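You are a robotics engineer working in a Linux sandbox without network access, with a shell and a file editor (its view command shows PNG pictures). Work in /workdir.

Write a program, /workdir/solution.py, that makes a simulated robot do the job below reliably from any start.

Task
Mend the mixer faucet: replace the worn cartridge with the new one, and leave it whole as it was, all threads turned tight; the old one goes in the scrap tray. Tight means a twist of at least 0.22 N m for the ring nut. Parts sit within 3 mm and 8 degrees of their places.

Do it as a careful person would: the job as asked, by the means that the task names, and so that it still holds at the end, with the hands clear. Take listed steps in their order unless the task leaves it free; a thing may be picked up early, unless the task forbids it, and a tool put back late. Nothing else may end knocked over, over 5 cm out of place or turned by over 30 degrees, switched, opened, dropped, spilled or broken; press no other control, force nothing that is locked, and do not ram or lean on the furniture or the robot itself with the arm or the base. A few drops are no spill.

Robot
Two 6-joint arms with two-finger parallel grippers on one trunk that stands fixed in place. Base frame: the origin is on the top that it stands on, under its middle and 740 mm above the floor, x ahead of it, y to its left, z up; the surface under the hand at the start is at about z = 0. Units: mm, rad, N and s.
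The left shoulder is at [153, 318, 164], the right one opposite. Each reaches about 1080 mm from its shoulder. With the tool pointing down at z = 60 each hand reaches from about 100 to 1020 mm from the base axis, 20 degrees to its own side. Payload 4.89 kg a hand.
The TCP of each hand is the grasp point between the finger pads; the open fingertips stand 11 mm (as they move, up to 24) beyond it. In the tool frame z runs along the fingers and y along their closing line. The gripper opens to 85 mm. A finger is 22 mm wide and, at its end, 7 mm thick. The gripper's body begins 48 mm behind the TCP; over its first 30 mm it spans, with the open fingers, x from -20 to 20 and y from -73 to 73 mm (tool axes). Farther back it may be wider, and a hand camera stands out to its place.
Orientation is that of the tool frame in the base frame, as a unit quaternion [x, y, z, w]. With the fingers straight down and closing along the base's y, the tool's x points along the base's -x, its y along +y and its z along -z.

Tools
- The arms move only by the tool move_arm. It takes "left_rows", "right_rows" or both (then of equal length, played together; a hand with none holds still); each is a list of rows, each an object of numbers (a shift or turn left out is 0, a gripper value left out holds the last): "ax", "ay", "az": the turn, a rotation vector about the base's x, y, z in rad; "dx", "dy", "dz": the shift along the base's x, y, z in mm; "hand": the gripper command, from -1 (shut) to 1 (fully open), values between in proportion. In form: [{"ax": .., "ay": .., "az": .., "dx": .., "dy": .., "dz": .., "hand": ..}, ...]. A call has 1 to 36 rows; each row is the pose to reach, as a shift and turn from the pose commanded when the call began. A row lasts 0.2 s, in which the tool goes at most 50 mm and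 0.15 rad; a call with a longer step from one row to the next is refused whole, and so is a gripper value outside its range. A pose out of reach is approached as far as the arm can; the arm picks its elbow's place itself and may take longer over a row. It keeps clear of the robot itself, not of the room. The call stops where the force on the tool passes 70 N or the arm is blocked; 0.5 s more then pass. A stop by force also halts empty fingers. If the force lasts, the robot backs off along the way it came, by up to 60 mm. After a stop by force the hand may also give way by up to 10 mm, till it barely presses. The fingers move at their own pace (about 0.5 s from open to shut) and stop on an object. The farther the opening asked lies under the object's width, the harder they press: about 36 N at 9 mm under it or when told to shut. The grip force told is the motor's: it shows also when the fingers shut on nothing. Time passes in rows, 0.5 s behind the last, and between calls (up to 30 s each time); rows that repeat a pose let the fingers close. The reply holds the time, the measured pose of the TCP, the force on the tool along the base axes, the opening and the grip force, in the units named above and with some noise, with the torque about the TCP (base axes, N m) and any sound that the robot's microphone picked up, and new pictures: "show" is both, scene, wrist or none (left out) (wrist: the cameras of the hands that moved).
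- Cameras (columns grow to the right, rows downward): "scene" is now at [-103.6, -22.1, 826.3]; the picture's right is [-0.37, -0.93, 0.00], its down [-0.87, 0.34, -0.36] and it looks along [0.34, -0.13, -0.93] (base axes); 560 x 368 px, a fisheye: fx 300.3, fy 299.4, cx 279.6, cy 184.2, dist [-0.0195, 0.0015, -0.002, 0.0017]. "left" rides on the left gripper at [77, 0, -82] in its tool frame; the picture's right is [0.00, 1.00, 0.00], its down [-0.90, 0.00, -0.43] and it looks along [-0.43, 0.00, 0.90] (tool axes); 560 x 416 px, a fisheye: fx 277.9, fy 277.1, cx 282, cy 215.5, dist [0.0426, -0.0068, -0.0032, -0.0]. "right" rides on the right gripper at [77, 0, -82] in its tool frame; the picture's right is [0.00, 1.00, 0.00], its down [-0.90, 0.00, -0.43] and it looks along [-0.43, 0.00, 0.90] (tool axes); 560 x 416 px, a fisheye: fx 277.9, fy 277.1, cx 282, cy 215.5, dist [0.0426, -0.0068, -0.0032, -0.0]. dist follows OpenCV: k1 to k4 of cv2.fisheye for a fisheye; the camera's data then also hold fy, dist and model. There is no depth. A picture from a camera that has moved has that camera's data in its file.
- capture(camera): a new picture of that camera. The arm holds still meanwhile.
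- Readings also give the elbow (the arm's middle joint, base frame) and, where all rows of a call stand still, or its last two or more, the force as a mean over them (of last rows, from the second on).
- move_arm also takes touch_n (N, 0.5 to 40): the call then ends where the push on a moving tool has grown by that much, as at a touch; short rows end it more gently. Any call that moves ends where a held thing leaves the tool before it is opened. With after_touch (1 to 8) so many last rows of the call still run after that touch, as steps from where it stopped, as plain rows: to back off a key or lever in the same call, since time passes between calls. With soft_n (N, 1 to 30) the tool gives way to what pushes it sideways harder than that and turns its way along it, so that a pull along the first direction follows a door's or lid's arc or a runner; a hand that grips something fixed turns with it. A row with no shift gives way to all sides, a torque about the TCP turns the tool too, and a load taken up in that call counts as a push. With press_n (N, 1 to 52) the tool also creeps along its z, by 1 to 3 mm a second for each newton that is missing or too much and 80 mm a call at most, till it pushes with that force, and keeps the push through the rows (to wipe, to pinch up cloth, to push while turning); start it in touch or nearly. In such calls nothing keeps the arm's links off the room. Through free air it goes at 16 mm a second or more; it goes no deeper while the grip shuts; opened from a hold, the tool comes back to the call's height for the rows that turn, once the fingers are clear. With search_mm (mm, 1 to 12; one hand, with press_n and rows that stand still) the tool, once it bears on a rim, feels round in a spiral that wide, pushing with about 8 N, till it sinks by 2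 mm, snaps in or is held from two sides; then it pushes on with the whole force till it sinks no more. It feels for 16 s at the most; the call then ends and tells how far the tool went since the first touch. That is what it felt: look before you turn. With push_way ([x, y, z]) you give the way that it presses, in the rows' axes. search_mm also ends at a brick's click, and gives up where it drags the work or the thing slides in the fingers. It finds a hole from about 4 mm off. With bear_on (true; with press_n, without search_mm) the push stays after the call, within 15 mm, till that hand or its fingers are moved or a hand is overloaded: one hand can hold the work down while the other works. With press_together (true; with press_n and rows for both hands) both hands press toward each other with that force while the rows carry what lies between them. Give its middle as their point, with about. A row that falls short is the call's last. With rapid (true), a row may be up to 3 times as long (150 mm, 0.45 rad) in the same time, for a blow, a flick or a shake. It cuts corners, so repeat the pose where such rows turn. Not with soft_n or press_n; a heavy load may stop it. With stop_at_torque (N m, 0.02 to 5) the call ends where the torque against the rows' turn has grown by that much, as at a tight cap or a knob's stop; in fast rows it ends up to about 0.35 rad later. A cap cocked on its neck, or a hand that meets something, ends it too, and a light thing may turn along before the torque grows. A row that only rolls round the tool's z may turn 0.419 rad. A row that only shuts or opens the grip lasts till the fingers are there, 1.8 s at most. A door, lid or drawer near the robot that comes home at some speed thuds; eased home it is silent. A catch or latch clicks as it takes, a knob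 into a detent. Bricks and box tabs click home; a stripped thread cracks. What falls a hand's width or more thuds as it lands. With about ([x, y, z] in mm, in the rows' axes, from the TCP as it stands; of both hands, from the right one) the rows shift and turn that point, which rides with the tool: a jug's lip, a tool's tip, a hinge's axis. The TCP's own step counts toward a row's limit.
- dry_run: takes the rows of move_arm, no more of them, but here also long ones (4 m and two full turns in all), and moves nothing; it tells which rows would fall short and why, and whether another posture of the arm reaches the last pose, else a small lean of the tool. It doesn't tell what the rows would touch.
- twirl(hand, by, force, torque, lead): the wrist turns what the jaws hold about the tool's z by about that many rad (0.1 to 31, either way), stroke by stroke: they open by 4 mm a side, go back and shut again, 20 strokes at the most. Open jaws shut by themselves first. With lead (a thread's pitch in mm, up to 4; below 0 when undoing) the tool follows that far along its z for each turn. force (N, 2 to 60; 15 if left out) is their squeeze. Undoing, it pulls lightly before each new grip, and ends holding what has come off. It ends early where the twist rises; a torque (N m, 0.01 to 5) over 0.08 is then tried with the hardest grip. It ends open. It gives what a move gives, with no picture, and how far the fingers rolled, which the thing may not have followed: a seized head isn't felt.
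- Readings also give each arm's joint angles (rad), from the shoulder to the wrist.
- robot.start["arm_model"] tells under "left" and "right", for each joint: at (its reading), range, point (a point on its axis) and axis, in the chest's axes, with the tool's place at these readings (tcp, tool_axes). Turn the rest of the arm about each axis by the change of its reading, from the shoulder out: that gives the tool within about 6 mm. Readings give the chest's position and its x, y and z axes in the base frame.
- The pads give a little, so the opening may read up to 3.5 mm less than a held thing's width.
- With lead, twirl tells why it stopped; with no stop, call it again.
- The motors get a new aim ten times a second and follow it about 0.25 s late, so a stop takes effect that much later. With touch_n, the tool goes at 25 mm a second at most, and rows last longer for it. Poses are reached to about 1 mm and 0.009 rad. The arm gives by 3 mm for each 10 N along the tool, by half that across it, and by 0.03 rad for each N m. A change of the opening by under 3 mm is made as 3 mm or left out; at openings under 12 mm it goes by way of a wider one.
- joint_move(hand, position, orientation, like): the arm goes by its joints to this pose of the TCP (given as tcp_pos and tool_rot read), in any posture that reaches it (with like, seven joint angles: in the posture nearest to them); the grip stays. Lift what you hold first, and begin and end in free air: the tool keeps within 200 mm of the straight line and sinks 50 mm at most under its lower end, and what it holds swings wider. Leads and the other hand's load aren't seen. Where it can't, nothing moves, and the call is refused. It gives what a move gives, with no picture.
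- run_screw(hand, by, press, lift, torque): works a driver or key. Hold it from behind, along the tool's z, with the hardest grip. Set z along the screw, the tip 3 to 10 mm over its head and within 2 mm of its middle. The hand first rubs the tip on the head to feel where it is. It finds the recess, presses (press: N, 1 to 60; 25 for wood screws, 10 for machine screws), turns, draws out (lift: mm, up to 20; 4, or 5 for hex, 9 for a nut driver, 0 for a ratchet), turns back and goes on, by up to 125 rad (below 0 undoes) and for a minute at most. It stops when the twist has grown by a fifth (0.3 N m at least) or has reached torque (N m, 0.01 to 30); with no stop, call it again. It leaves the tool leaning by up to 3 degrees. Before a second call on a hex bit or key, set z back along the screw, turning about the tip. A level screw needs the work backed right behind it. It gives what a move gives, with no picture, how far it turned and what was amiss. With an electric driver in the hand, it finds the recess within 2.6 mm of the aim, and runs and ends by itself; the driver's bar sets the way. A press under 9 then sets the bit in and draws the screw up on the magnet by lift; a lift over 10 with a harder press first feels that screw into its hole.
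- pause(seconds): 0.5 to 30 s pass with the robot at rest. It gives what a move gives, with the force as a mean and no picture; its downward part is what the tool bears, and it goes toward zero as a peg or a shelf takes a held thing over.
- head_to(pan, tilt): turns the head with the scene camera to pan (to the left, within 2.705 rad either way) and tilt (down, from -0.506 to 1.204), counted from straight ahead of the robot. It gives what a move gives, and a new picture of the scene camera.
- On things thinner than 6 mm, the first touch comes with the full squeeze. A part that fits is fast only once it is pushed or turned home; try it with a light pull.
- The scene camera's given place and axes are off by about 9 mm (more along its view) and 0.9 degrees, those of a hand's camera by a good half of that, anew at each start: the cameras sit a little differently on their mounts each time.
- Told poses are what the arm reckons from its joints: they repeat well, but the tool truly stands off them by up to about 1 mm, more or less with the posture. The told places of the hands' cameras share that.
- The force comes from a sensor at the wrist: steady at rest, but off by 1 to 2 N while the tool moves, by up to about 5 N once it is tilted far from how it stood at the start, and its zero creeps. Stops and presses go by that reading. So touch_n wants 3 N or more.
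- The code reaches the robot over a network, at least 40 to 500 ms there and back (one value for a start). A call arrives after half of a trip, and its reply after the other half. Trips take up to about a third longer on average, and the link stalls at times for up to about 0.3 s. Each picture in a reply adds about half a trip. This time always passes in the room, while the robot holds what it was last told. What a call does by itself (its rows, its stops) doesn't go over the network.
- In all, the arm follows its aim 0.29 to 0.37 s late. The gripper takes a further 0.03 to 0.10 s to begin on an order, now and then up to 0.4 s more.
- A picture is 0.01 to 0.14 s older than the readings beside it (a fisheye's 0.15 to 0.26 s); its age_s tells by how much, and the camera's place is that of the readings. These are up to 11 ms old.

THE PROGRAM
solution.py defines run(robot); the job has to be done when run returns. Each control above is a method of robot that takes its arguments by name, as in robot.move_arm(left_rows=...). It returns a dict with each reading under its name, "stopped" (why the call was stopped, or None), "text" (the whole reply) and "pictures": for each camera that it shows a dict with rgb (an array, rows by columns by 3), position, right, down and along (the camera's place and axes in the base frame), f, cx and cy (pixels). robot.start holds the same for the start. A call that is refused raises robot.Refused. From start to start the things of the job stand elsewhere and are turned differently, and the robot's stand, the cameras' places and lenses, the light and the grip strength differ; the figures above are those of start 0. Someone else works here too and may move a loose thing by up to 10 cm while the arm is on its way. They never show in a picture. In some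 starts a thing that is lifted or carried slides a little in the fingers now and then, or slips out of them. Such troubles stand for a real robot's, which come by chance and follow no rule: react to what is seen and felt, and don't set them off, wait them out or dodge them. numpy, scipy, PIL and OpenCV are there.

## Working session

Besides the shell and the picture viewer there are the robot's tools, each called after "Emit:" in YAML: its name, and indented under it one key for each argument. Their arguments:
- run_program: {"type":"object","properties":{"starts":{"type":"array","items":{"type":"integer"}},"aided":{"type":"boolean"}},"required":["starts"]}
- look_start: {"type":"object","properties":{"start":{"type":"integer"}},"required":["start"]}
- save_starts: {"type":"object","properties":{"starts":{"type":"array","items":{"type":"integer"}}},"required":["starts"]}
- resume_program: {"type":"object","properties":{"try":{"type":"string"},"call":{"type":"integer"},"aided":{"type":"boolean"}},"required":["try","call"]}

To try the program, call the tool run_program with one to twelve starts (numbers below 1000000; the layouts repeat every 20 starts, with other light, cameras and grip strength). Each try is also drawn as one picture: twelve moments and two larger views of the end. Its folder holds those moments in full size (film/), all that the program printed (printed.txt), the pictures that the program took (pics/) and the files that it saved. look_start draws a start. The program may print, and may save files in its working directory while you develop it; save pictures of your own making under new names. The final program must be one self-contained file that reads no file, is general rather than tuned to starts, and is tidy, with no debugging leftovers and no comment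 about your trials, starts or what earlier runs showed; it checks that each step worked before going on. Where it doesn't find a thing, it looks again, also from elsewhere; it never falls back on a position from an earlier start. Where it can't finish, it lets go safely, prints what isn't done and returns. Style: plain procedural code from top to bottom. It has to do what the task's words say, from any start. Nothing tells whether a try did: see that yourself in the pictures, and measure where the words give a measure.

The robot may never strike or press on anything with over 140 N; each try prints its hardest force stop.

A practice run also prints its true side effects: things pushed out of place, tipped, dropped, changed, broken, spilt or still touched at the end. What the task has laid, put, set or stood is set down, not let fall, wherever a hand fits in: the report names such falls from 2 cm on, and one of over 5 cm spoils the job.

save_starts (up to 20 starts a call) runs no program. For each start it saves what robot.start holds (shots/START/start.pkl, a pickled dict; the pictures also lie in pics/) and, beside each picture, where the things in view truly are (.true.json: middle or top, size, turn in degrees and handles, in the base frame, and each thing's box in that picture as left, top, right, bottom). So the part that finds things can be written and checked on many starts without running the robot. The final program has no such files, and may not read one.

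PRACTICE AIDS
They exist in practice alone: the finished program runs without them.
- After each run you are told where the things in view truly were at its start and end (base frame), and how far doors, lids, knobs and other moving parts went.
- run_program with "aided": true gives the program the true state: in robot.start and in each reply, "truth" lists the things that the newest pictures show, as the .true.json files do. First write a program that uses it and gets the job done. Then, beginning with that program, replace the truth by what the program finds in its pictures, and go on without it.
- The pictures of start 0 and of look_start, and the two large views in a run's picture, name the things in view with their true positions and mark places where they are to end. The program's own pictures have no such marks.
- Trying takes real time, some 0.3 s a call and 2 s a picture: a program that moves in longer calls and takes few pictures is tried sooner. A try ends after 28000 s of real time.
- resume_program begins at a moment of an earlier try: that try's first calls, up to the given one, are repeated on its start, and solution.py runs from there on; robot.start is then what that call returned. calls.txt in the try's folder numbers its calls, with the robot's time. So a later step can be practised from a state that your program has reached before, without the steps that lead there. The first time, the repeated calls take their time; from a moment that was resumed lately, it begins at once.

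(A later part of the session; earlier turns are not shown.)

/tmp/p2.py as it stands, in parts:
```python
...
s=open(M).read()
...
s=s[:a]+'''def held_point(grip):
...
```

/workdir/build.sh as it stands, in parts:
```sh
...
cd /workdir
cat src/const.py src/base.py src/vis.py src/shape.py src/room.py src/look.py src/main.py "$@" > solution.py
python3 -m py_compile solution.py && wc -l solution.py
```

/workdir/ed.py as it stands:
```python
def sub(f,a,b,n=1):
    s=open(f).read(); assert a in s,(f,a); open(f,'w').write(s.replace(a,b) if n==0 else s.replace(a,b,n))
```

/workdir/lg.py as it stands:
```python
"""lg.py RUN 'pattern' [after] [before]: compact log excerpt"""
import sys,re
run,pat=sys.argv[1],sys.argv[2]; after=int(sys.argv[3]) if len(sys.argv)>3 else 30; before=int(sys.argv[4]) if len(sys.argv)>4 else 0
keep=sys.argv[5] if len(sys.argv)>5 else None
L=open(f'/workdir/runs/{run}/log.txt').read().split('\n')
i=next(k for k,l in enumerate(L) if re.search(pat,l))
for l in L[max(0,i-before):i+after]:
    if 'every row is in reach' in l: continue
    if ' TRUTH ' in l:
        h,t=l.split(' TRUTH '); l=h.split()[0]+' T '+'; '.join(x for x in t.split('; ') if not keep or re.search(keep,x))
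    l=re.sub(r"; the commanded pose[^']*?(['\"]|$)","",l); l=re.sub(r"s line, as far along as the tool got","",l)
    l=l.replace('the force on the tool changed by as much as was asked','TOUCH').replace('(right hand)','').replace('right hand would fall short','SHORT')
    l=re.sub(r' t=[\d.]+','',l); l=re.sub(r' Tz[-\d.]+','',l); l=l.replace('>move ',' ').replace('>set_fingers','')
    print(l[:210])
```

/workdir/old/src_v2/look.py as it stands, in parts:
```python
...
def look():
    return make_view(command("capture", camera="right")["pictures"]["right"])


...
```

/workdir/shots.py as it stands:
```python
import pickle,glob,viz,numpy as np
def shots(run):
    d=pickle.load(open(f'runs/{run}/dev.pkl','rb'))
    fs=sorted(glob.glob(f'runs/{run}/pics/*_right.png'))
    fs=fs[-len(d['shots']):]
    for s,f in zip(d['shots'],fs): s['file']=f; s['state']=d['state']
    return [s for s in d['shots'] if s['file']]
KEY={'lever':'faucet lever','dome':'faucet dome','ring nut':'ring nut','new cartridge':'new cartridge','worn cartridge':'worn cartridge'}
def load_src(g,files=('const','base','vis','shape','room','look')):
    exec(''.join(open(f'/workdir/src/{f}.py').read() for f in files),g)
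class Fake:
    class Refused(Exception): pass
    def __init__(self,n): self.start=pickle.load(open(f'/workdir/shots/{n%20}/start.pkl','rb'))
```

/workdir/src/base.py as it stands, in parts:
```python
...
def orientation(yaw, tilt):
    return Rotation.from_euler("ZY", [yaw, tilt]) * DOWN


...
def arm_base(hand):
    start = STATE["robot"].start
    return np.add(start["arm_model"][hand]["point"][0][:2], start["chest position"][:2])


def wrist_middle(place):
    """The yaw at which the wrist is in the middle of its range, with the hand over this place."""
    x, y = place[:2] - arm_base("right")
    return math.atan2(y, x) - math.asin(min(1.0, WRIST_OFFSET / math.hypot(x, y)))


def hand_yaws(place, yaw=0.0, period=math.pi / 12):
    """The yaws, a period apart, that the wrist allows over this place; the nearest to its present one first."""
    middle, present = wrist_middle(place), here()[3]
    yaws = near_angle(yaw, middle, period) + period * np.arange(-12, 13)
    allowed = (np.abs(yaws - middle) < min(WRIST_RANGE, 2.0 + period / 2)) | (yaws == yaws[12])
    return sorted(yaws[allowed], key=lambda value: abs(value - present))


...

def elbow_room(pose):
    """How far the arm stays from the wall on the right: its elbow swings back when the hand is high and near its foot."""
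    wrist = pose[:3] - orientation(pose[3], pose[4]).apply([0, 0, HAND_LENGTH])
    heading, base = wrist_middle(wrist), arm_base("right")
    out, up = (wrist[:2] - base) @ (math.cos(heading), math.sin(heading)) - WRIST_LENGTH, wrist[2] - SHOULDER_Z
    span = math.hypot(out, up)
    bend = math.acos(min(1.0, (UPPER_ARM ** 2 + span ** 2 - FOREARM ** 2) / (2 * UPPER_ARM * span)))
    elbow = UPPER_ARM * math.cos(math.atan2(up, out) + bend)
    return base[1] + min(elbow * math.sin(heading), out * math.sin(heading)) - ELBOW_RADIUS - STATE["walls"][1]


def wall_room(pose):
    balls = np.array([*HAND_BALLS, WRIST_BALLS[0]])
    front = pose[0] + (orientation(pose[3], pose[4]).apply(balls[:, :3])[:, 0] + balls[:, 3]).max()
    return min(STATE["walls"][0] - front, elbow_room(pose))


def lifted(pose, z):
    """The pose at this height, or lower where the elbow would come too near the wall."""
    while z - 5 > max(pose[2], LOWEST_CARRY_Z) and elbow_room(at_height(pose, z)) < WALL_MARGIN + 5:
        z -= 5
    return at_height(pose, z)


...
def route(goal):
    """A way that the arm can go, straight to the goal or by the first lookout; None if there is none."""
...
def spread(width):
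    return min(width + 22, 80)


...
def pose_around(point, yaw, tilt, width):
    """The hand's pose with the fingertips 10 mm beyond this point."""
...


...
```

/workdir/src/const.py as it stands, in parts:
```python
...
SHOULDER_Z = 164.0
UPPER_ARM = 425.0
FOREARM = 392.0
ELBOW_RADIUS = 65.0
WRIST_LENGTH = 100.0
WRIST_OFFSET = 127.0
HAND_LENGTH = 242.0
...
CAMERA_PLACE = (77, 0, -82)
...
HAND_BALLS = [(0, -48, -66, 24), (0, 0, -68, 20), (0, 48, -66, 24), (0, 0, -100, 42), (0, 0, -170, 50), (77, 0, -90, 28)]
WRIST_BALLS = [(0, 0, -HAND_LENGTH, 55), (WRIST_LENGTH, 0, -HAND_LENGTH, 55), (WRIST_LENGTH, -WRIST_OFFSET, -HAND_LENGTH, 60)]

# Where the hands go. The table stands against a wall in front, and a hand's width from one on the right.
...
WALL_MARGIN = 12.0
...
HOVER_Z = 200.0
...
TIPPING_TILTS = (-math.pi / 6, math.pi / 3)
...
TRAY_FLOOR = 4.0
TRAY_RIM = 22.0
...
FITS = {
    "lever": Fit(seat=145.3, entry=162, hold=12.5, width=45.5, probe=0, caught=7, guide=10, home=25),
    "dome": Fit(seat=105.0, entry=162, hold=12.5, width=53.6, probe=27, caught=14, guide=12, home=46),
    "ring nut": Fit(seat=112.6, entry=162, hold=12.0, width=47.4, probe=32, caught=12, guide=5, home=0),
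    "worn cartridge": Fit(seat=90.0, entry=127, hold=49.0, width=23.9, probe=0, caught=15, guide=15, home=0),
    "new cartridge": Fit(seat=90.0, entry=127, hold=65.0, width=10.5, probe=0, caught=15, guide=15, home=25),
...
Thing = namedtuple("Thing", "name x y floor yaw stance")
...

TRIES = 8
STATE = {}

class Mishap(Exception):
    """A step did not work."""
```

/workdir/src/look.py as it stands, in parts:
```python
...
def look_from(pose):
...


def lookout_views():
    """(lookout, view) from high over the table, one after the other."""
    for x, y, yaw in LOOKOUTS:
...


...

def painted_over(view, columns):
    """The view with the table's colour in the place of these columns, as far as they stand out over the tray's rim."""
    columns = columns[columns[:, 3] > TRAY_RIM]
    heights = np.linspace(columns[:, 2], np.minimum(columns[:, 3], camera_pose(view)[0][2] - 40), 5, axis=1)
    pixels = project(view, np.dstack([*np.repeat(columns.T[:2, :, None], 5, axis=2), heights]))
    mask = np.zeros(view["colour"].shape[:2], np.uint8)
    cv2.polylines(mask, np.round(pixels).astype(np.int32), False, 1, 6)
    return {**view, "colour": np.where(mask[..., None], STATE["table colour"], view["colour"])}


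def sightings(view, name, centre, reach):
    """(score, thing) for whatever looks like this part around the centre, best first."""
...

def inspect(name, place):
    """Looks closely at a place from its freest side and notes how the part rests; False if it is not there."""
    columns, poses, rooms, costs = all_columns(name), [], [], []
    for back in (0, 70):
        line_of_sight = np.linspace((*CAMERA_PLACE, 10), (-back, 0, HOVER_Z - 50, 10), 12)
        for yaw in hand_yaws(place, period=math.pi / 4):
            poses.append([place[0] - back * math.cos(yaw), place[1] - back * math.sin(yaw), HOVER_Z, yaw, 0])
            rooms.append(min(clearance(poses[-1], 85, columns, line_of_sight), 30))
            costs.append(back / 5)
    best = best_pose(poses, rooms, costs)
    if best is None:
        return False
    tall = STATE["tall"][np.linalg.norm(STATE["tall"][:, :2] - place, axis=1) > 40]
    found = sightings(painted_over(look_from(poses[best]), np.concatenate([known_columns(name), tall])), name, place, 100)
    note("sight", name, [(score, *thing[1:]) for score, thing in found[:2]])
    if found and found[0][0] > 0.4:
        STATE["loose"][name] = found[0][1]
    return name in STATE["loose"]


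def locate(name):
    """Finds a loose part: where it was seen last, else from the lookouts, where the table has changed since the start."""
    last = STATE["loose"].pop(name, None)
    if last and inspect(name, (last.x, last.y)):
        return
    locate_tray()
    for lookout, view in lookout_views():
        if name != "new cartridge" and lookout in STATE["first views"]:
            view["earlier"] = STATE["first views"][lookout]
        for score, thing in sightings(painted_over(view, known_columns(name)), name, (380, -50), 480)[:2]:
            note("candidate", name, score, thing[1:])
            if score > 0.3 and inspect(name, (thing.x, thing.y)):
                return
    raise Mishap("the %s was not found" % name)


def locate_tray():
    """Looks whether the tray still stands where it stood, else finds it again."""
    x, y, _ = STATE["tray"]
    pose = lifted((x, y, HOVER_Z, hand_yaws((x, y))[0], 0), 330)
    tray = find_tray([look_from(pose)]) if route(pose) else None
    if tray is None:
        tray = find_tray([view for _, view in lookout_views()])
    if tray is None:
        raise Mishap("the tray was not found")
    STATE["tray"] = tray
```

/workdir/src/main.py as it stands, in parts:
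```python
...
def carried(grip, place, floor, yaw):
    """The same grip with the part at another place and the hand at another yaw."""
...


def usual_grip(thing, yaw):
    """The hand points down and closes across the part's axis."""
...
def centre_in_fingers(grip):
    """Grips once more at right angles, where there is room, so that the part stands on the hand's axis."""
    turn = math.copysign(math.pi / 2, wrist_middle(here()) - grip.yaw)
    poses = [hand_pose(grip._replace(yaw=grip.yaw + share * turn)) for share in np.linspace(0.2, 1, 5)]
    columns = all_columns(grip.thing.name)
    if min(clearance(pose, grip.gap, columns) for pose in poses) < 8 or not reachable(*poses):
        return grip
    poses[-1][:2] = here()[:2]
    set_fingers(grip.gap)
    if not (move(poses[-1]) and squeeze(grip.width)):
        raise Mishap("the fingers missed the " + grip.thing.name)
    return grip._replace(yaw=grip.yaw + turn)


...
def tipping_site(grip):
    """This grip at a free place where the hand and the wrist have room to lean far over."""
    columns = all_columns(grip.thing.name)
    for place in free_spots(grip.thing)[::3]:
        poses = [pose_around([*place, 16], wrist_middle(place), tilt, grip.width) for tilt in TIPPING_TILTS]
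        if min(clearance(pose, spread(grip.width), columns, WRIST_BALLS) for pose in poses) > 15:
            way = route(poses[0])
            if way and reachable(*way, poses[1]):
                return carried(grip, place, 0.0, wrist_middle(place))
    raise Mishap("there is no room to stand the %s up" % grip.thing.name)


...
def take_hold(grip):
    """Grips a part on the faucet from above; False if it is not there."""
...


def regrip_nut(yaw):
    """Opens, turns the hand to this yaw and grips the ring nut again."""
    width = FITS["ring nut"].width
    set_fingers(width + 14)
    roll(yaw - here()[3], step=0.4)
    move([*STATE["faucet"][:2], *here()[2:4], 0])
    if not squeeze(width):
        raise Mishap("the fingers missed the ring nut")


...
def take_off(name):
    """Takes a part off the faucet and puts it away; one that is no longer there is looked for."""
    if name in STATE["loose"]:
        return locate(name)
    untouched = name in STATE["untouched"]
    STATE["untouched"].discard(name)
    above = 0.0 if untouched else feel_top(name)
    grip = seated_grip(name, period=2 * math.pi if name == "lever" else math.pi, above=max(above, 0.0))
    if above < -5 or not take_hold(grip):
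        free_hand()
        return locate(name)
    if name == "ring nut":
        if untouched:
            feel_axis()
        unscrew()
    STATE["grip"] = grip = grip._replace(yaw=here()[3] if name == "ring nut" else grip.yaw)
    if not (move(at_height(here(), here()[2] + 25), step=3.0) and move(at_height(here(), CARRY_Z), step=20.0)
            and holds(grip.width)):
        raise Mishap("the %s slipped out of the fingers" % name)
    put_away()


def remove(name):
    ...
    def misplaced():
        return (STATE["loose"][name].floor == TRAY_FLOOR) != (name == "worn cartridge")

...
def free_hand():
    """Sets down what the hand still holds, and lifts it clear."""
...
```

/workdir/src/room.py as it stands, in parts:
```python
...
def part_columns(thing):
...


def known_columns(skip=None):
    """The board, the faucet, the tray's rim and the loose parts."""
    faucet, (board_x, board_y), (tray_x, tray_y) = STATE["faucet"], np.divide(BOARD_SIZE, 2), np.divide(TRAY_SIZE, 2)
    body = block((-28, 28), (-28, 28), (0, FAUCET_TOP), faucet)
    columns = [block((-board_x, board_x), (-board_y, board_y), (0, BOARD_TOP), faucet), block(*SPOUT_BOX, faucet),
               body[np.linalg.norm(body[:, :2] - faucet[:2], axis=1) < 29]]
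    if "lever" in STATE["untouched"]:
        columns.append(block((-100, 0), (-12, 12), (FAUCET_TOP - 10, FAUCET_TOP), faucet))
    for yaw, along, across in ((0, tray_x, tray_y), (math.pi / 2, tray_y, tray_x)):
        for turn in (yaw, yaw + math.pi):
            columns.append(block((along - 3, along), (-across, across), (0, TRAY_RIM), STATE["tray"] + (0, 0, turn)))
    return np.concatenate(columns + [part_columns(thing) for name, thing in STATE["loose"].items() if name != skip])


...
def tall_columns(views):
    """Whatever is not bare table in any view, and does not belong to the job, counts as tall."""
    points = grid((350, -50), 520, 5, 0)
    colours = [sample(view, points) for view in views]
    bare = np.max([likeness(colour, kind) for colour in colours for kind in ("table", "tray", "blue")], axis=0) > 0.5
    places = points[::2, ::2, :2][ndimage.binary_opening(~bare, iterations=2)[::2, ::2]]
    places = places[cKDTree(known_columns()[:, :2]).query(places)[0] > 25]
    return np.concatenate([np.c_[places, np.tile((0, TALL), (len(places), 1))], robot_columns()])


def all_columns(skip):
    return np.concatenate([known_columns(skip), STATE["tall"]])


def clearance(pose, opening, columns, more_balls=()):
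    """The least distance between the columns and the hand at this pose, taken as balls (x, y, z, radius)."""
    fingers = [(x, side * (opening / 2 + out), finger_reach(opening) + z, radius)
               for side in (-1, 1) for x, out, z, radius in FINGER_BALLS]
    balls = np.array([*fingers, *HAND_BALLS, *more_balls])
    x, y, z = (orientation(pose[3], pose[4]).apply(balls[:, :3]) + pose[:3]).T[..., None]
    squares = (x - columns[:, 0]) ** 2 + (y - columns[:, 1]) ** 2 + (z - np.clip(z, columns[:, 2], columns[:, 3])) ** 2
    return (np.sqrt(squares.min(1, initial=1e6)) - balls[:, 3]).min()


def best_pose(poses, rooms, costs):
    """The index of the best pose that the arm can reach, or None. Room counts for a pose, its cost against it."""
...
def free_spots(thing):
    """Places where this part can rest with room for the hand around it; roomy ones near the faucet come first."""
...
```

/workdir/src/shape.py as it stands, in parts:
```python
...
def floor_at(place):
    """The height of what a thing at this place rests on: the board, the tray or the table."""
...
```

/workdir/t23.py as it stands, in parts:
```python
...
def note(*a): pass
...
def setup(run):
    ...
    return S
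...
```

```bash
cd /workdir; grep -l 'leant\|blocked' runs/022*/log.txt; grep -h 'leant\|blocked' runs/022*/log.txt | cut -c1-260 | head -5; echo; python3 lg.py 022_start42 'DROP new' 75 0 newcart | grep -v 'dry_run\|reachable' | cut -c1-170 | head -50
```

```text
## DROP new cartridge [296.70 -242.70 235.70 1.96 -0.75]
237 put_away>set_down>travel [296.6, -242.7, 235.7] y112.4 t-43.1 F[-1.6, 0.0, 1.2] op35.1 ['heard: thud']
238 put_away>set_down>travel [296.6, -242.7, 235.6] y112.4 t-43.1 F[-1.5, 0.0, 1.1] op2.2 
## MISHAP deliberate drop of the new cartridge
240 feel_top>travel>travel [269.3, 80.0, 224.5] y180.0 t0.0 F[0.2, 0.3, 0.6] op0.0 
241 take_off>feel_top>descend [269.6, 80.1, 178.0] y179.9 t0.0 F[-0.8, 0.6, 0.3] op0.0 
## top new cartridge -8.17
242 take_off>feel_top>rise [269.5, 79.8, 234.9] y179.9 t0.0 F[-0.4, 0.9, -0.5] op0.0 
243 take_off>free_hand>let_go [269.5, 79.8, 234.7] y179.9 t0.0 F[-0.4, 0.7, -0.4] op21.8 
246 look_from>travel>travel [299.8, -121.2, 330.6] y150.1 t-0.1 F[-0.1, 0.9, -0.3] op85.1 
247 T newcart [223.0, -225.0, 17.0] 63.0/90
250 look_from>travel>travel [440.6, -200.8, 420.1] y0.2 t0.1 F[-0.5, 0.8, -0.4] op85.1 
251 T newcart [223.0, -225.0, 17.0] 63.0/90
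## candidate new cartridge 0.65 [222.50 -225.00 0.00 -0.49 lying]
254 look_from>travel>travel [222.2, -224.9, 200.0] y-0.3 t-0.1 F[-0.1, 0.8, -0.2] op85.1 
255 T newcart [223.0, -225.0, 17.0] 63.0/90
## sight new cartridge [[0.81 221.50 -225.00 0.00 -0.48 lying]]
258 look_from>travel>travel [221.9, -224.7, 199.5] y0.2 t0.2 F[-0.3, 0.4, 0.3] op85.1 
259 T newcart [223.0, -225.0, 17.0] 63.0/90
## sight new cartridge [[0.81 221.50 -225.00 0.00 -0.46 lying]]
## grip new cartridge [-0.46 0 [20.00 0.00 17.50] 35.00 57.00 True]
262 close_on>travel>travel [239.2, -233.5, 200.2] y-26.6 t-0.2 F[0.0, 0.8, 0.4] op57.4 
263 fetch>pick_up>close_on [239.7, -234.1, 30.5] y-26.6 t-0.1 F[0.1, 0.8, 0.2] op57.4 
264 pick_up>close_on>squeeze [239.6, -234.1, 30.6] y-26.0 t-0.1 F[0.2, 0.5, -0.1] op34.8 
265 put_on>fetch>pick_up [239.3, -234.4, 110.4] y-26.0 t0.2 F[-0.2, 0.5, -1.5] op34.8 
## MISHAP there is no room to stand the new cartridge up
268 set_down>travel>travel [588.8, -247.5, 76.0] y-22.8 t0.0 F[0.1, 0.9, -0.3] op34.8 
269 set_down>touch_down>descend [589.4, -247.4, 30.4] y-22.8 t-0.0 F[0.2, 0.3, 0.8] op34.4 ["stopped in row 12 : TOUCH"]
## touch down -0.30
270 put_away>leave>let_go [589.4, -247.4, 30.3] y-22.8 t-0.0 F[0.0, 0.4, 0.1] op57.4 
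271 put_away>leave>rise [588.8, -247.6, 200.0] y-22.8 t0.0 F[-0.4, 0.1, -0.1] op57.4 
274 look_from>travel>travel [569.7, -240.2, 200.3] y-45.0 t-0.1 F[0.3, 0.7, 0.0] op85.1 
275 T newcart [572.0, -237.0, 17.0] 67.0/90
## sight new cartridge [[0.81 571.50 -237.00 0.00 -0.39 lying]]
276 free_hand>rise [569.6, -240.3, 235.0] y-45.0 t-0.1 F[0.1, 0.5, -0.5] op85.1 
279 look_from>travel>travel [571.3, -237.1, 199.9] y-45.0 t-0.1 F[0.1, 1.2, 0.5] op85.1 
280 T newcart [572.0, -237.0, 17.0] 67.0/90
## sight new cartridge [[0.80 572.00 -237.50 0.00 -0.40 lying]]
## grip new cartridge [-0.40 0 [20.00 0.00 17.50] 35.00 57.00 True]
283 close_on>travel>travel [590.7, -244.7, 199.8] y-23.1 t-0.0 F[-0.2, 0.6, 0.6] op57.4 
284 fetch>pick_up>close_on [590.9, -245.4, 31.1] y-23.1 t-0.0 F[-0.5, 1.1, 0.6] op57.4 
285 pick_up>close_on>squeeze [591.0, -245.5, 31.3] y-22.6 t-0.0 F[-0.4, 0.6, 1.2] op34.8 
286 put_on>fetch>pick_up [590.6, -245.3, 77.9] y-22.6 t-0.1 F[-0.3, 0.3, -0.3] op25.2 ['stopped in row 5 : the held thing left the tool]
## MISHAP the new cartridge caught on something or slipped out of the fingers
287 free_hand>rise [590.4, -245.2, 235.3] y-22.6 t0.1 F[-0.3, 0.6, -0.4] op25.2 
289 feel_top>travel>travel [270.1, 80.0, 225.1] y-0.2 t-0.3 F[-0.1, 0.5, 0.7] op0.0 
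290 take_off>feel_top>descend [269.9, 80.2, 177.4] y-0.2 t0.0 F[-0.3, 0.8, 0.7] op0.0 
## top new cartridge -8.77
291 take_off>feel_top>rise [270.1, 80.1, 235.7] y-0.2 t-0.2 F[-0.3, 0.4, -0.1] op0.0 
292 take_off>free_hand>let_go [270.1, 80.1, 235.5] y-0.2 t-0.2 F[-0.2, 0.3, -0.3] op21.8 
```

```bash
cd /workdir; python3 lg.py 022_start50 'DONE fit the ring' 70 0 dome | grep -v 'dry_run\|reachable' | cut -c1-200 | head -44; grep -h '## \(grip\|sight\) dome' runs/022_start50/log.txt | tail -8
```

```text
## DONE fit the ring nut
372 look_from>travel>travel [591.6, 116.5, 200.0] y0.2 t0.0 F[-0.1, 0.5, 0.8] op85.1 
373 T faucdome [33.0, 74.0, 27.0] -134.0/90
## sight dome [[0.52 593.00 127.00 0.00 -1.74 lying] [0.32 537.50 226.00 0.00 0.00 upright]]
## grip dome [-0.16 0 [-0.00 -12.00 30.00] 38.00 60.00 False]
376 close_on>travel>travel [580.7, 129.2, 199.7] y-9.6 t-0.2 F[0.1, -0.1, 1.0] op60.5 
377 fetch>pick_up>close_on [581.6, 129.3, 43.3] y-9.6 t0.3 F[0.4, -0.3, 0.5] op60.5 
378 pick_up>close_on>squeeze [581.6, 129.4, 43.3] y-9.6 t0.3 F[0.2, -0.3, 0.9] op28.4 
379 fetch>pick_up>close_on [581.6, 129.4, 43.3] y-9.6 t0.3 F[0.4, -0.2, 0.6] op60.5 
380 fetch>pick_up>close_on [581.3, 128.8, 122.5] y-9.6 t0.0 F[0.1, 0.1, 0.5] op60.5 
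## MISHAP the fingers missed the dome
381 free_hand>rise [581.3, 128.7, 235.7] y-9.1 t-0.2 F[0.2, 0.1, 0.5] op60.5 
384 look_from>travel>travel [592.8, 126.9, 199.4] y-0.1 t0.2 F[0.1, 0.0, 0.7] op85.1 
385 T faucdome [33.0, 74.0, 27.0] -134.0/90
## sight dome [[0.52 595.00 124.50 0.00 -1.94 lying] [0.33 538.00 227.50 0.00 0.00 upright]]
## grip dome [-0.37 0 [-0.00 12.00 30.00] 38.00 60.00 False]
388 close_on>travel>travel [606.1, 120.2, 200.0] y-21.5 t0.1 F[-0.2, -0.1, 0.9] op60.5 
389 fetch>pick_up>close_on [606.5, 120.0, 43.3] y-21.5 t0.1 F[0.0, 0.1, 0.5] op60.5 
390 pick_up>close_on>squeeze [606.5, 120.0, 43.3] y-21.5 t0.1 F[0.1, 0.2, 0.3] op28.4 
391 fetch>pick_up>close_on [606.5, 120.0, 43.3] y-21.5 t0.1 F[0.2, 0.3, 0.7] op60.5 
392 fetch>pick_up>close_on [606.6, 120.1, 122.4] y-21.6 t-0.3 F[0.2, 0.1, 0.2] op60.5 
## MISHAP the fingers missed the dome
393 free_hand>rise [606.3, 120.0, 235.4] y-21.4 t-0.4 F[0.1, 0.7, 0.9] op60.5 
396 look_from>travel>travel [594.8, 124.7, 199.6] y0.0 t-0.0 F[1.0, 0.1, 1.6] op85.1 
397 T faucdome [33.0, 74.0, 27.0] -134.0/90
## sight dome [[0.51 595.00 124.00 0.00 -1.94 lying] [0.33 538.00 227.00 0.00 0.00 upright]]
## grip dome [1.20 0 [6.00 -0.00 30.00] 53.90 75.90 False]
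400 close_on>travel>travel [592.5, 118.1, 200.3] y68.5 t-0.0 F[0.3, 0.2, 0.8] op76.3 
401 fetch>pick_up>close_on [593.3, 119.0, 40.5] y68.5 t0.4 F[-0.1, 0.2, 0.7] op76.3 
402 pick_up>close_on>squeeze [593.9, 120.2, 46.0] y68.5 t-0.0 F[-0.9, 0.8, 10.9] op45.1 
403 close_on>squeeze>ease>nudge [593.7, 120.1, 46.3] y68.5 t-0.1 F[1.4, 1.8, 5.8] op44.9 
404 fetch>pick_up>close_on [593.7, 119.9, 46.8] y68.4 t-0.0 F[0.0, 0.3, 0.6] op76.3 
405 fetch>pick_up>close_on [592.4, 117.1, 117.3] y68.9 t0.0 F[0.6, 0.4, 0.8] op76.3 
## MISHAP the fingers missed the dome
406 free_hand>rise [592.3, 117.2, 235.0] y68.9 t0.2 F[0.5, 0.1, -0.1] op76.3 
409 look_from>travel>travel [594.9, 123.9, 200.2] y90.2 t0.2 F[0.3, 0.2, 1.0] op85.1 
410 T faucdome [33.0, 74.0, 27.0] -134.0/90
## sight dome [[0.59 597.00 113.50 0.00 1.38 on its cone]]
## grip dome [1.38 -0.35 [6.00 -0.05 40.00] 53.38 75.38 False]
413 close_on>travel>travel [592.3, 88.8, 199.3] y79.1 t-20.0 F[-0.6, -0.1, 1.2] op75.2 
414 fetch>pick_up>close_on [597.8, 116.1, 53.6] y79.1 t-20.4 F[-0.5, 0.3, 1.0] op75.2 
415 pick_up>close_on>squeeze [597.8, 116.1, 53.6] y79.0 t-20.4 F[-0.5, 0.2, 1.1] op43.1 
416 fetch>pick_up>close_on [597.8, 116.0, 53.6] y79.0 t-20.4 F[-0.8, 0.2, 1.0] op75.2 
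417 fetch>pick_up>close_on [591.9, 89.1, 128.1] y79.1 t-20.1 F[-0.6, 0.3, 0.2] op75.2 
## sight dome [[0.59 596.50 111.50 0.00 1.34 on its cone]]
## grip dome [2.91 0 [2.74 6.00 15.00] 55.07 77.07 False]
## sight dome [[0.57 604.00 110.00 0.00 1.76 on its cone]]
## grip dome [3.33 0 [2.77 -6.00 15.00] 55.18 77.18 False]
## sight dome [[0.58 605.50 110.00 0.00 1.77 on its cone]]
## grip dome [1.77 0 [-6.00 0.03 30.00] 53.84 75.84 False]
## sight dome [[0.70 590.00 123.00 0.00 1.11 on its cone]]
## grip dome [1.11 0 [18.00 0.03 40.00] 53.84 75.84 False]
```

```bash
cd /workdir; python3 lg.py 022_start50 'DROP lever' 90 0 'dome|lever' | grep '##\| T ' | cut -c1-200 | head -40
```

```text
## DROP lever [370.00 123.40 235.10 0.01 -0.54]
## MISHAP deliberate drop of the lever
## top lever -7.97
71 T faucdome [320.0, 180.0, 124.0] -90.0/0
75 T faucdome [320.0, 180.0, 124.0] -90.0/0
## candidate lever 0.92 [545.00 129.00 0.00 2.97 inverted]
79 T faucdome [320.0, 180.0, 124.0] -90.0/0
## sight lever [[0.94 545.00 128.50 0.00 3.00 inverted]]
## DONE remove the lever
## DROP dome [346.20 120.10 235.50 -0.00 0.13]
## MISHAP deliberate drop of the dome
## top dome -7.80
98 T faucdome [33.0, 74.0, 27.0] -134.0/90
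102 T faucdome [33.0, 74.0, 27.0] -134.0/90
## candidate dome 0.55 [596.00 101.50 0.00 0.00 inverted]
106 T faucdome [33.0, 74.0, 27.0] -134.0/90
## sight dome [[0.53 591.50 117.00 0.00 0.90 on its cone]]
## DONE remove the dome
## axis [319.65 179.88 -0.00]
## axis [320.40 179.83 -0.00]
```

```bash
cd /workdir; cat > t28.py <<'EOF'
from t23 import *
S=setup('022_start42'); sh=next(s for s in S if s['call']==259)
STATE['loose']={k:Thing(*v) for k,v in sh['loose'].items()}; STATE['tray']=sh['tray']; print(STATE['loose'],STATE['walls'])
th=Thing('new cartridge',221.5,-225,0,-0.46,'lying'); g=usual_grip(th,-0.46); columns=all_columns('new cartridge')
sp=free_spots(th); print(len(sp))
for place in sp[::3][:25]:
    poses = [pose_around([*place, 16], wrist_middle(place), tilt, g.width) for tilt in TIPPING_TILTS]
    print(place,[round(clearance(p,spread(35),columns,WRIST_BALLS)) for p in poses],[round(wall_room(p)) for p in poses])
EOF
python3 t28.py; sed -n '/^265 /,/^268 /p' runs/022_start42/log.txt | cut -c1-200
```

```text
{'lever': Thing(name='lever', x=np.float64(520.3754641822944), y=np.float64(-140.34865644022577), floor=0.0, yaw=np.float64(0.0), stance='upright'), 'dome': Thing(name='dome', x=np.float64(431.5), y=np.float64(-250.5), floor=0.0, yaw=np.float64(0.0), stance='upright'), 'ring nut': Thing(name='ring nut', x=np.float64(57.0), y=np.float64(-37.0), floor=0.0, yaw=np.float64(0.0), stance='upright'), 'worn cartridge': Thing(name='worn cartridge', x=np.float64(298.0), y=np.float64(-122.5), floor=4.0, yaw=np.float64(0.012), stance='lying')} (np.float64(725.0), np.float64(-690.0))
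661
[ 570. -240.] [1, -57] [166, -120]
[ 590. -230.] [10, -55] [145, -140]
[ 580. -250.] [5, -57] [157, -130]
[ 590. -240.] [10, -57] [146, -140]
[ 360. -370.] [-55, 49] [192, 97]
[ 570. -270.] [5, -56] [168, -121]
[ 380. -370.] [-54, 49] [188, 76]
[ 590. -260.] [12, -56] [148, -141]
[ 570. -280.] [8, -55] [169, -121]
[ 370. -380.] [-54, 61] [188, 88]
[ 550. -300.] [15, -52] [190, -101]
[ 420. -370.] [-22, 39] [181, 34]
[ 390. -380.] [-55, 61] [184, 67]
[ 430. -370.] [-11, 29] [179, 24]
[ 360. -390.] [-55, 73] [190, 75]
[ 370. -390.] [-57, 72] [187, 76]
[ 440. -370.] [-1, 19] [178, 14]
[ 540. -320.] [27, -52] [191, -91]
[ 380. -390.] [-58, 72] [184, 77]
[ 510. -340.] [39, -48] [183, -60]
[ 350. -340.] [-55, 17] [198, 102]
[ 530. -330.] [35, -53] [187, -80]
[ 480. -360.] [39, -23] [176, -28]
[ 550. -320.] [27, -53] [188, -101]
[ 520. -340.] [43, -52] [182, -70]
265 put_on>fetch>pick_up>move t=442.8 [239.3, -234.4, 110.4] y-26.0 t0.2 F[-0.2, 0.5, -1.5] Tz0.03 op34.8 
## MISHAP there is no room to stand the new cartridge up
266 best_grip>best_pose>route>reachable every row is in reach
267 travel>travel>route>reachable every row is in reach
268 set_down>travel>travel>move t=448.4 [588.8, -247.5, 76.0] y-22.8 t0.0 F[0.1, 0.9, -0.3] Tz0.05 op34.8 
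```

```bash
cd /workdir; python3 lg.py 022_start40 'DROP new' 24 0 newcart | grep -v 'dry_run\|reachable' | cut -c1-170; for s in 45 46; do grep -h '## sight worn' runs/022_start$s/log.txt; done; python3 lg.py 022_start43 'MISHAP the new cartridge slipped' 8 14 newcart | grep -v 'dry_run\|reachable' | cut -c1-170;  python3 lg.py 022_start43 'MISHAP the fingers missed the dome' 2 14 dome | grep -v 'dry_run\|reachable' | cut -c1-170
```

```text
## DROP new cartridge [269.20 179.50 235.30 -0.00 -0.17]
254 put_on>lower_on>travel [269.2, 179.5, 235.2] y-0.2 t-9.8 F[1.2, -0.2, 0.2] op32.7 
255 put_on>lower_on>travel [269.2, 179.5, 235.2] y-0.2 t-9.8 F[1.1, -0.2, 0.2] op0.0 
## MISHAP deliberate drop of the new cartridge
256 free_hand>let_go [269.2, 179.5, 235.1] y-0.2 t-9.8 F[1.1, -0.2, 0.2] op21.9 
258 feel_top>travel>travel [269.7, 179.3, 225.2] y-0.2 t-0.0 F[0.5, 0.5, 0.5] op0.0 
259 take_off>feel_top>descend [269.9, 179.5, 181.5] y-0.2 t-0.0 F[0.9, -0.1, 1.5] op0.0 ["stopped in row 11 : TOUCH"]
260 take_off>feel_top>push [269.9, 179.5, 181.5] y-0.2 t-0.0 F[0.9, -0.4, 3.0] op0.0 
## top new cartridge -4.67
261 take_off>feel_top>ease>nudge [269.9, 179.5, 181.5] y-0.2 t-0.0 F[1.0, 0.1, 0.9] op0.0 
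262 take_off>feel_top>rise [269.7, 179.4, 234.9] y-0.2 t-0.0 F[0.8, 0.5, -0.1] op0.0 
264 take_hold>travel>travel [270.0, 179.5, 215.1] y-0.2 t-0.0 F[0.6, 0.4, 0.6] op32.7 
265 take_off>take_hold>descend [270.3, 181.3, 172.8] y-0.2 t-0.1 F[0.6, 0.7, 0.9] op33.3 ["stopped in row 11 : TOUCH"]
266 take_off>free_hand>rise [270.3, 181.3, 235.6] y-0.2 t-0.0 F[0.7, 0.0, -0.3] op32.7 
269 look_from>travel>travel [296.9, -23.5, 329.3] y-0.2 t0.0 F[0.4, 0.4, 0.1] op84.9 
270 T newcart [255.0, 190.0, 143.0] -104.0/71
273 look_from>travel>travel [439.9, -200.1, 420.1] y0.3 t-0.2 F[1.2, 0.2, 0.0] op84.9 
274 T newcart [255.0, 190.0, 143.0] -104.0/71
## sight worn cartridge [[0.82 366.00 -118.50 4.00 -0.53 lying]]
## sight worn cartridge [[0.82 366.00 -118.50 4.00 -0.54 lying]]
## sight worn cartridge [[0.85 392.50 -175.50 4.00 2.53 lying]]
## sight worn cartridge [[0.84 392.50 -175.50 4.00 2.53 lying]]
289 pick_up>close_on>squeeze [182.4, -140.6, 30.6] y68.0 t-0.0 F[-0.4, -0.2, 0.7] op34.6 
290 put_on>fetch>pick_up [182.0, -140.9, 110.8] y68.0 t-0.0 F[-0.7, -0.1, -0.8] op34.3 
294 set_down>travel>travel [410.5, -261.4, 76.1] y5.2 t-0.2 F[0.4, -0.6, 0.0] op34.3 
295 set_down>touch_down>descend [410.0, -261.0, 30.6] y5.0 t-0.2 F[0.4, 0.0, 1.4] op34.3 ["stopped in row 12 : TOUCH"]
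## touch down -0.10
296 put_on>fetch>stand_up [409.9, -261.0, 30.5] y5.0 t-0.2 F[-0.2, 0.2, 0.3] op45.1 
297 fetch>stand_up>swing [421.2, -260.9, 29.5] y5.3 t60.0 F[-0.6, 1.5, 4.1] op45.1 
298 fetch>stand_up>descend [421.2, -261.0, 24.1] y5.2 t59.9 F[-0.6, 1.0, 4.7] op45.1 
299 fetch>stand_up>squeeze [421.3, -261.0, 24.2] y5.3 t60.2 F[-0.4, 1.2, 5.8] op34.6 
300 stand_up>squeeze>ease>nudge [421.2, -260.9, 25.0] y5.3 t60.2 F[-0.4, 2.1, 4.6] op34.6 
301 fetch>stand_up>swing [412.5, -261.0, 59.1] y4.5 t6.7 F[-0.1, 0.2, 0.6] op25.2 ['stopped in row 12 : the held thing left the tool]
## MISHAP the new cartridge slipped out of the fingers
302 free_hand>rise [412.0, -260.7, 235.1] y4.5 t6.7 F[0.1, 1.0, 0.2] op25.2 
305 look_from>travel>travel [430.5, -261.2, 200.2] y0.2 t-0.1 F[-0.2, 1.1, 0.2] op85.0 
306 T newcart [446.0, -262.0, 17.0] 94.0/90
## sight new cartridge [[0.79 447.00 -262.50 0.00 -3.09 lying]]
545 look_from>travel>travel [453.0, 26.7, 199.4] y89.8 t-0.2 F[0.1, 0.1, -0.2] op85.0 
546 T faucdome [449.0, 28.0, 28.0] -96.0/117
## sight dome [[0.66 453.00 31.50 0.00 1.50 on its cone] [0.41 353.00 9.00 18.00 1.34 on its cone]]
## grip dome [1.50 0 [2.52 0.00 25.91] 54 76 True]
549 close_on>travel>travel [453.2, 33.8, 200.2] y85.5 t0.2 F[0.4, 0.2, 0.5] op76.3 
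550 fetch>pick_up>close_on [453.3, 34.0, 36.4] y86.1 t-0.1 F[-0.2, 1.6, 0.4] op76.3 
551 pick_up>close_on>squeeze [452.0, 34.5, 41.1] y86.1 t-0.1 F[-6.7, -0.3, 11.6] op45.8 
552 close_on>squeeze>ease>nudge [451.7, 34.4, 41.4] y86.0 t-0.2 F[-2.8, 1.6, 3.9] op45.1 
553 fetch>pick_up>close_on [451.8, 34.4, 41.5] y86.0 t-0.1 F[-0.1, 0.4, -0.8] op76.3 
554 fetch>pick_up>close_on [454.1, 33.8, 115.1] y85.5 t-0.2 F[0.0, 0.6, -0.5] op76.3 
## MISHAP the fingers missed the dome
555 free_hand>rise [453.6, 33.3, 234.6] y85.5 t-0.2 F[-0.3, 0.7, -0.2] op76.3 
```

```bash
cd /workdir; python3 - <<'EOF'
from ed import sub
c,b,v,r,l,m='src/const.py','src/base.py','src/vis.py','src/room.py','src/look.py','src/main.py'
sub(c,'''WRIST_BALLS = [(0, 0, -HAND_LENGTH, 55), (WRIST_LENGTH, 0, -HAND_LENGTH, 55), (WRIST_LENGTH, -WRIST_OFFSET, -HAND_LENGTH, 60)]
''','')
sub(c,'''WRIST_LENGTH = 100.0
''','''WRIST_RADIUS = 58.0
WRIST_LENGTH = 100.0
''')
sub(c,'''TRIES = 8
''','''# How well a part's outline must match the picture for it to be worth a closer look, taken as found, and beyond doubt.
MAYBE, LIKELY, SURE = 0.3, 0.4, 0.65
TRIES = 8
''')
s=open(b).read()
i,j=s.index('def elbow_room'),s.index('def lifted')
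s=s[:i]+'''def wrist_points(pose):
    """The middles of the wrist's three housings, from the hand to the forearm."""
    along = orientation(pose[3], pose[4]).apply([0, 0, 1])
    first = pose[:3] - HAND_LENGTH * along
    left = np.array([-math.sin(wrist_middle(first)), math.cos(wrist_middle(first)), 0])
    inward = np.cross(left, along)
    second = first + WRIST_LENGTH * inward / np.linalg.norm(inward)
    return np.array([first, second, second - WRIST_OFFSET * left])


def elbow_room(pose):
    """How far the forearm stays from the wall on the right: the elbow swings back when the hand is high and near."""
    first, _, last = wrist_points(pose)
    heading, base = wrist_middle(first), arm_base("right")
    out, up = (last[:2] - base) @ (math.cos(heading), math.sin(heading)), last[2] - SHOULDER_Z
    span = math.hypot(out, up)
    bend = math.acos(min(1.0, (UPPER_ARM ** 2 + span ** 2 - FOREARM ** 2) / (2 * UPPER_ARM * span)))
    elbow_y = base[1] + UPPER_ARM * math.cos(math.atan2(up, out) + bend) * math.sin(heading)
    return min(elbow_y, last[1]) - ELBOW_RADIUS - STATE["walls"][1]


def wall_room(pose):
    balls = np.array(HAND_BALLS)
    hand = pose[0] + orientation(pose[3], pose[4]).apply(balls[:, :3])[:, 0] + balls[:, 3]
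    return min(STATE["walls"][0] - max(*hand, *(wrist_points(pose)[:, 0] + WRIST_RADIUS)), elbow_room(pose))


'''+s[j:]
open(b,'w').write(s)

sub(r,'''def known_columns(skip=None):
    """The board, the faucet, the tray's rim and the loose parts."""''','''def loose_columns(skip):
    return [part_columns(thing) for name, thing in STATE["loose"].items() if name != skip]


def fixed_columns():
    """The board, the faucet and the tray's rim."""''')
sub(r,'''    return np.concatenate(columns + [part_columns(thing) for name, thing in STATE["loose"].items() if name != skip])''','''    return np.concatenate(columns)''')
sub(r,'cKDTree(known_columns()[:, :2])','cKDTree(fixed_columns()[:, :2])')
sub(r,'''np.concatenate([known_columns(skip), STATE["tall"]])''','''np.concatenate([fixed_columns(), *loose_columns(skip), STATE["tall"]])''')
sub(r,'''    """The least distance between the columns and the hand at this pose, taken as balls (x, y, z, radius)."""''','''    """The least distance between the columns and the hand at this pose; more balls may be given in the base frame."""''')
sub(r,'''    balls = np.array([*fingers, *HAND_BALLS, *more_balls])
    x, y, z = (orientation(pose[3], pose[4]).apply(balls[:, :3]) + pose[:3]).T[..., None]
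''','''    balls = np.array([*fingers, *HAND_BALLS])
    balls[:, :3] = orientation(pose[3], pose[4]).apply(balls[:, :3]) + pose[:3]
    x, y, z, radius = np.array([*balls, *more_balls]).T[..., None]
''')
sub(r,'''(np.sqrt(squares.min(1, initial=1e6)) - balls[:, 3]).min()''','''(np.sqrt(squares.min(1, initial=1e6)) - radius[:, 0]).min()''')

s=open(l).read()
i,j=s.index('def painted_over'),s.index('    heights = np.linspace(columns')
s=s[:i]+'''def painted_over(view, name, more_columns=()):
    """The view with the table's colour in the place of the faucet and of the other parts."""
    fixed = fixed_columns()
    columns = np.concatenate([fixed[fixed[:, 3] > TRAY_RIM], *loose_columns(name), *more_columns])
'''+s[j:]
i,j=s.index('def inspect'),s.index('def locate_tray')
s=s[:i]+'''def inspect(name, place):
    """Looks closely at a place from its freest side; gives the best (score, thing) for the part there."""
    columns, poses, rooms, costs = all_columns(name), [], [], []
    for back in (0, 70):
        for yaw in hand_yaws(place, period=math.pi / 4):
            pose = np.array([place[0] - back * math.cos(yaw), place[1] - back * math.sin(yaw), HOVER_Z, yaw, 0])
            camera = pose[:3] + orientation(yaw, 0).apply(CAMERA_PLACE)
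            poses.append(pose)
            rooms.append(min(clearance(pose, 85, columns, np.linspace((*camera, 10), (*place, 50, 10), 12)), 30))
            costs.append(back / 5)
    best, found = best_pose(poses, rooms, costs), []
    if best is not None:
        tall = STATE["tall"][np.linalg.norm(STATE["tall"][:, :2] - place, axis=1) > 40]
        found = sightings(painted_over(look_from(poses[best]), name, [tall]), name, place, 100)
    note("sight", name, [(score, *thing[1:]) for score, thing in found[:2]])
    return found[0] if found else (0.0, None)


def candidates(name):
    """Places at which the part seems to lie as seen from the lookouts; most parts only where the table has changed."""
    locate_tray()
    for lookout, view in lookout_views():
        if name != "new cartridge" and lookout in STATE["first views"]:
            view["earlier"] = STATE["first views"][lookout]
        for score, thing in sightings(painted_over(view, name), name, (380, -50), 480)[:2]:
            note("candidate", name, score, thing[1:])
            if score > MAYBE:
                yield thing.x, thing.y


def locate(name):
    """Notes how a loose part rests. It looks where the part was last; failing that, or after a missed grip, all over."""
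    last = STATE["loose"].pop(name, None)
    best = inspect(name, (last.x, last.y)) if last else (0.0, None)
    if best[0] < (SURE if STATE["failed"] else LIKELY):
        visited = []
        for place in candidates(name):
            if all(math.dist(place, other) > 20 for other in visited):
                visited.append(place)
                best = max(best, inspect(name, place), key=lambda pair: pair[0])
            if best[0] > SURE:
                break
    if best[0] < LIKELY:
        raise Mishap("the %s was not found" % name)
    STATE["loose"][name] = best[1]


'''+s[j:]
open(l,'w').write(s)

s=open(m).read()
i,j=s.index('    columns = all_columns(grip.thing.name)\n    for place in free_spots'),s.index('    raise Mishap("there is no room to stand')
s=s[:i]+'''    def has_room(pose):
        wrist = np.insert(wrist_points(pose), 3, WRIST_RADIUS, axis=1)
        return wall_room(pose) > WALL_MARGIN and clearance(pose, spread(grip.width), columns, wrist) > 15

    columns = all_columns(grip.thing.name)
    for place in free_spots(grip.thing)[::5]:
        for yaw in wrist_middle(place) + np.array([0, 1, -1, 2, -2]) * math.pi / 4:
            poses = [pose_around([*place, 16], yaw, tilt, grip.width) for tilt in np.linspace(*TIPPING_TILTS, 4)]
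            way = all(map(has_room, poses[::-1])) and route(poses[0])
            if way and reachable(*way, *poses):
                return carried(grip, place, 0.0, yaw)
'''+s[j:]
open(m,'w').write(s)
sub(m,'''def regrip_nut(''','''def take_hold_across(name):
    """Grips a cartridge that has toppled and lies across the faucet's mouth; None if there is none."""
    x, y, _ = STATE["faucet"]
    for yaw in hand_yaws((x, y), period=math.pi / 4)[:4]:
        grip = usual_grip(Thing(name, x, y, FITS[name].entry, yaw, "lying"), yaw)
        grip = grip._replace(point=grip.point * (0, 0, 1), gap=85)
        free_hand()
        if take_hold(grip):
            return grip
    return None


def regrip_nut(''')
sub(m,'''    if above < -5 or not take_hold(grip):
        free_hand()
        return locate(name)
''','''    if above < -6:
        grip = None
    elif not take_hold(grip):
        grip = take_hold_across(name) if "cartridge" in name else None
    if grip is None:
        free_hand()
        return locate(name)
''')
sub(m,'''        return (STATE["loose"][name].floor == TRAY_FLOOR) != (name == "worn cartridge")''','''        in_tray = [floor_at(column) == TRAY_FLOOR for column in part_columns(STATE["loose"][name])]
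        return not all(in_tray) if name == "worn cartridge" else any(in_tray)''')
EOF
grep -n 'known_columns\|WRIST_BALLS' src/*.py; ./build.sh src/dev.py
cat > t28.py <<'EOF'
from t23 import *
def reachable(*a): return True
import t23; t23.reachable=reachable
STATE['blocked']=[]
S=setup('022_start42'); sh=next(s for s in S if s['call']==259)
STATE['loose']={k:Thing(*v) for k,v in sh['loose'].items()}; STATE['tray']=sh['tray']
th=Thing('new cartridge',221.5,-225,0,-0.46,'lying'); g=usual_grip(th,-0.46)
t0=time.time(); g=tipping_site(g); print(g.thing,g.yaw-wrist_middle(np.array(g.thing[1:3])),time.time()-t0)
STATE['walls']=(740,-600)
print(elbow_room(np.array([188.2,-92.2,351.3,0.3,0])),wrist_points(np.array([385,50.2,337.8,0,0])).round())
EOF
python3 t28.py
```

```text
1463 solution.py
Thing(name='new cartridge', x=np.float64(570.0), y=np.float64(-240.0), floor=0.0, yaw=np.float64(-1.4687295035820518), stance='lying') -1.5707963267948966 0.29348015785217285
-4.396055671670865 [[ 385.   50.  580.]
 [ 311.  -17.  580.]
 [ 397. -111.  580.]]
```

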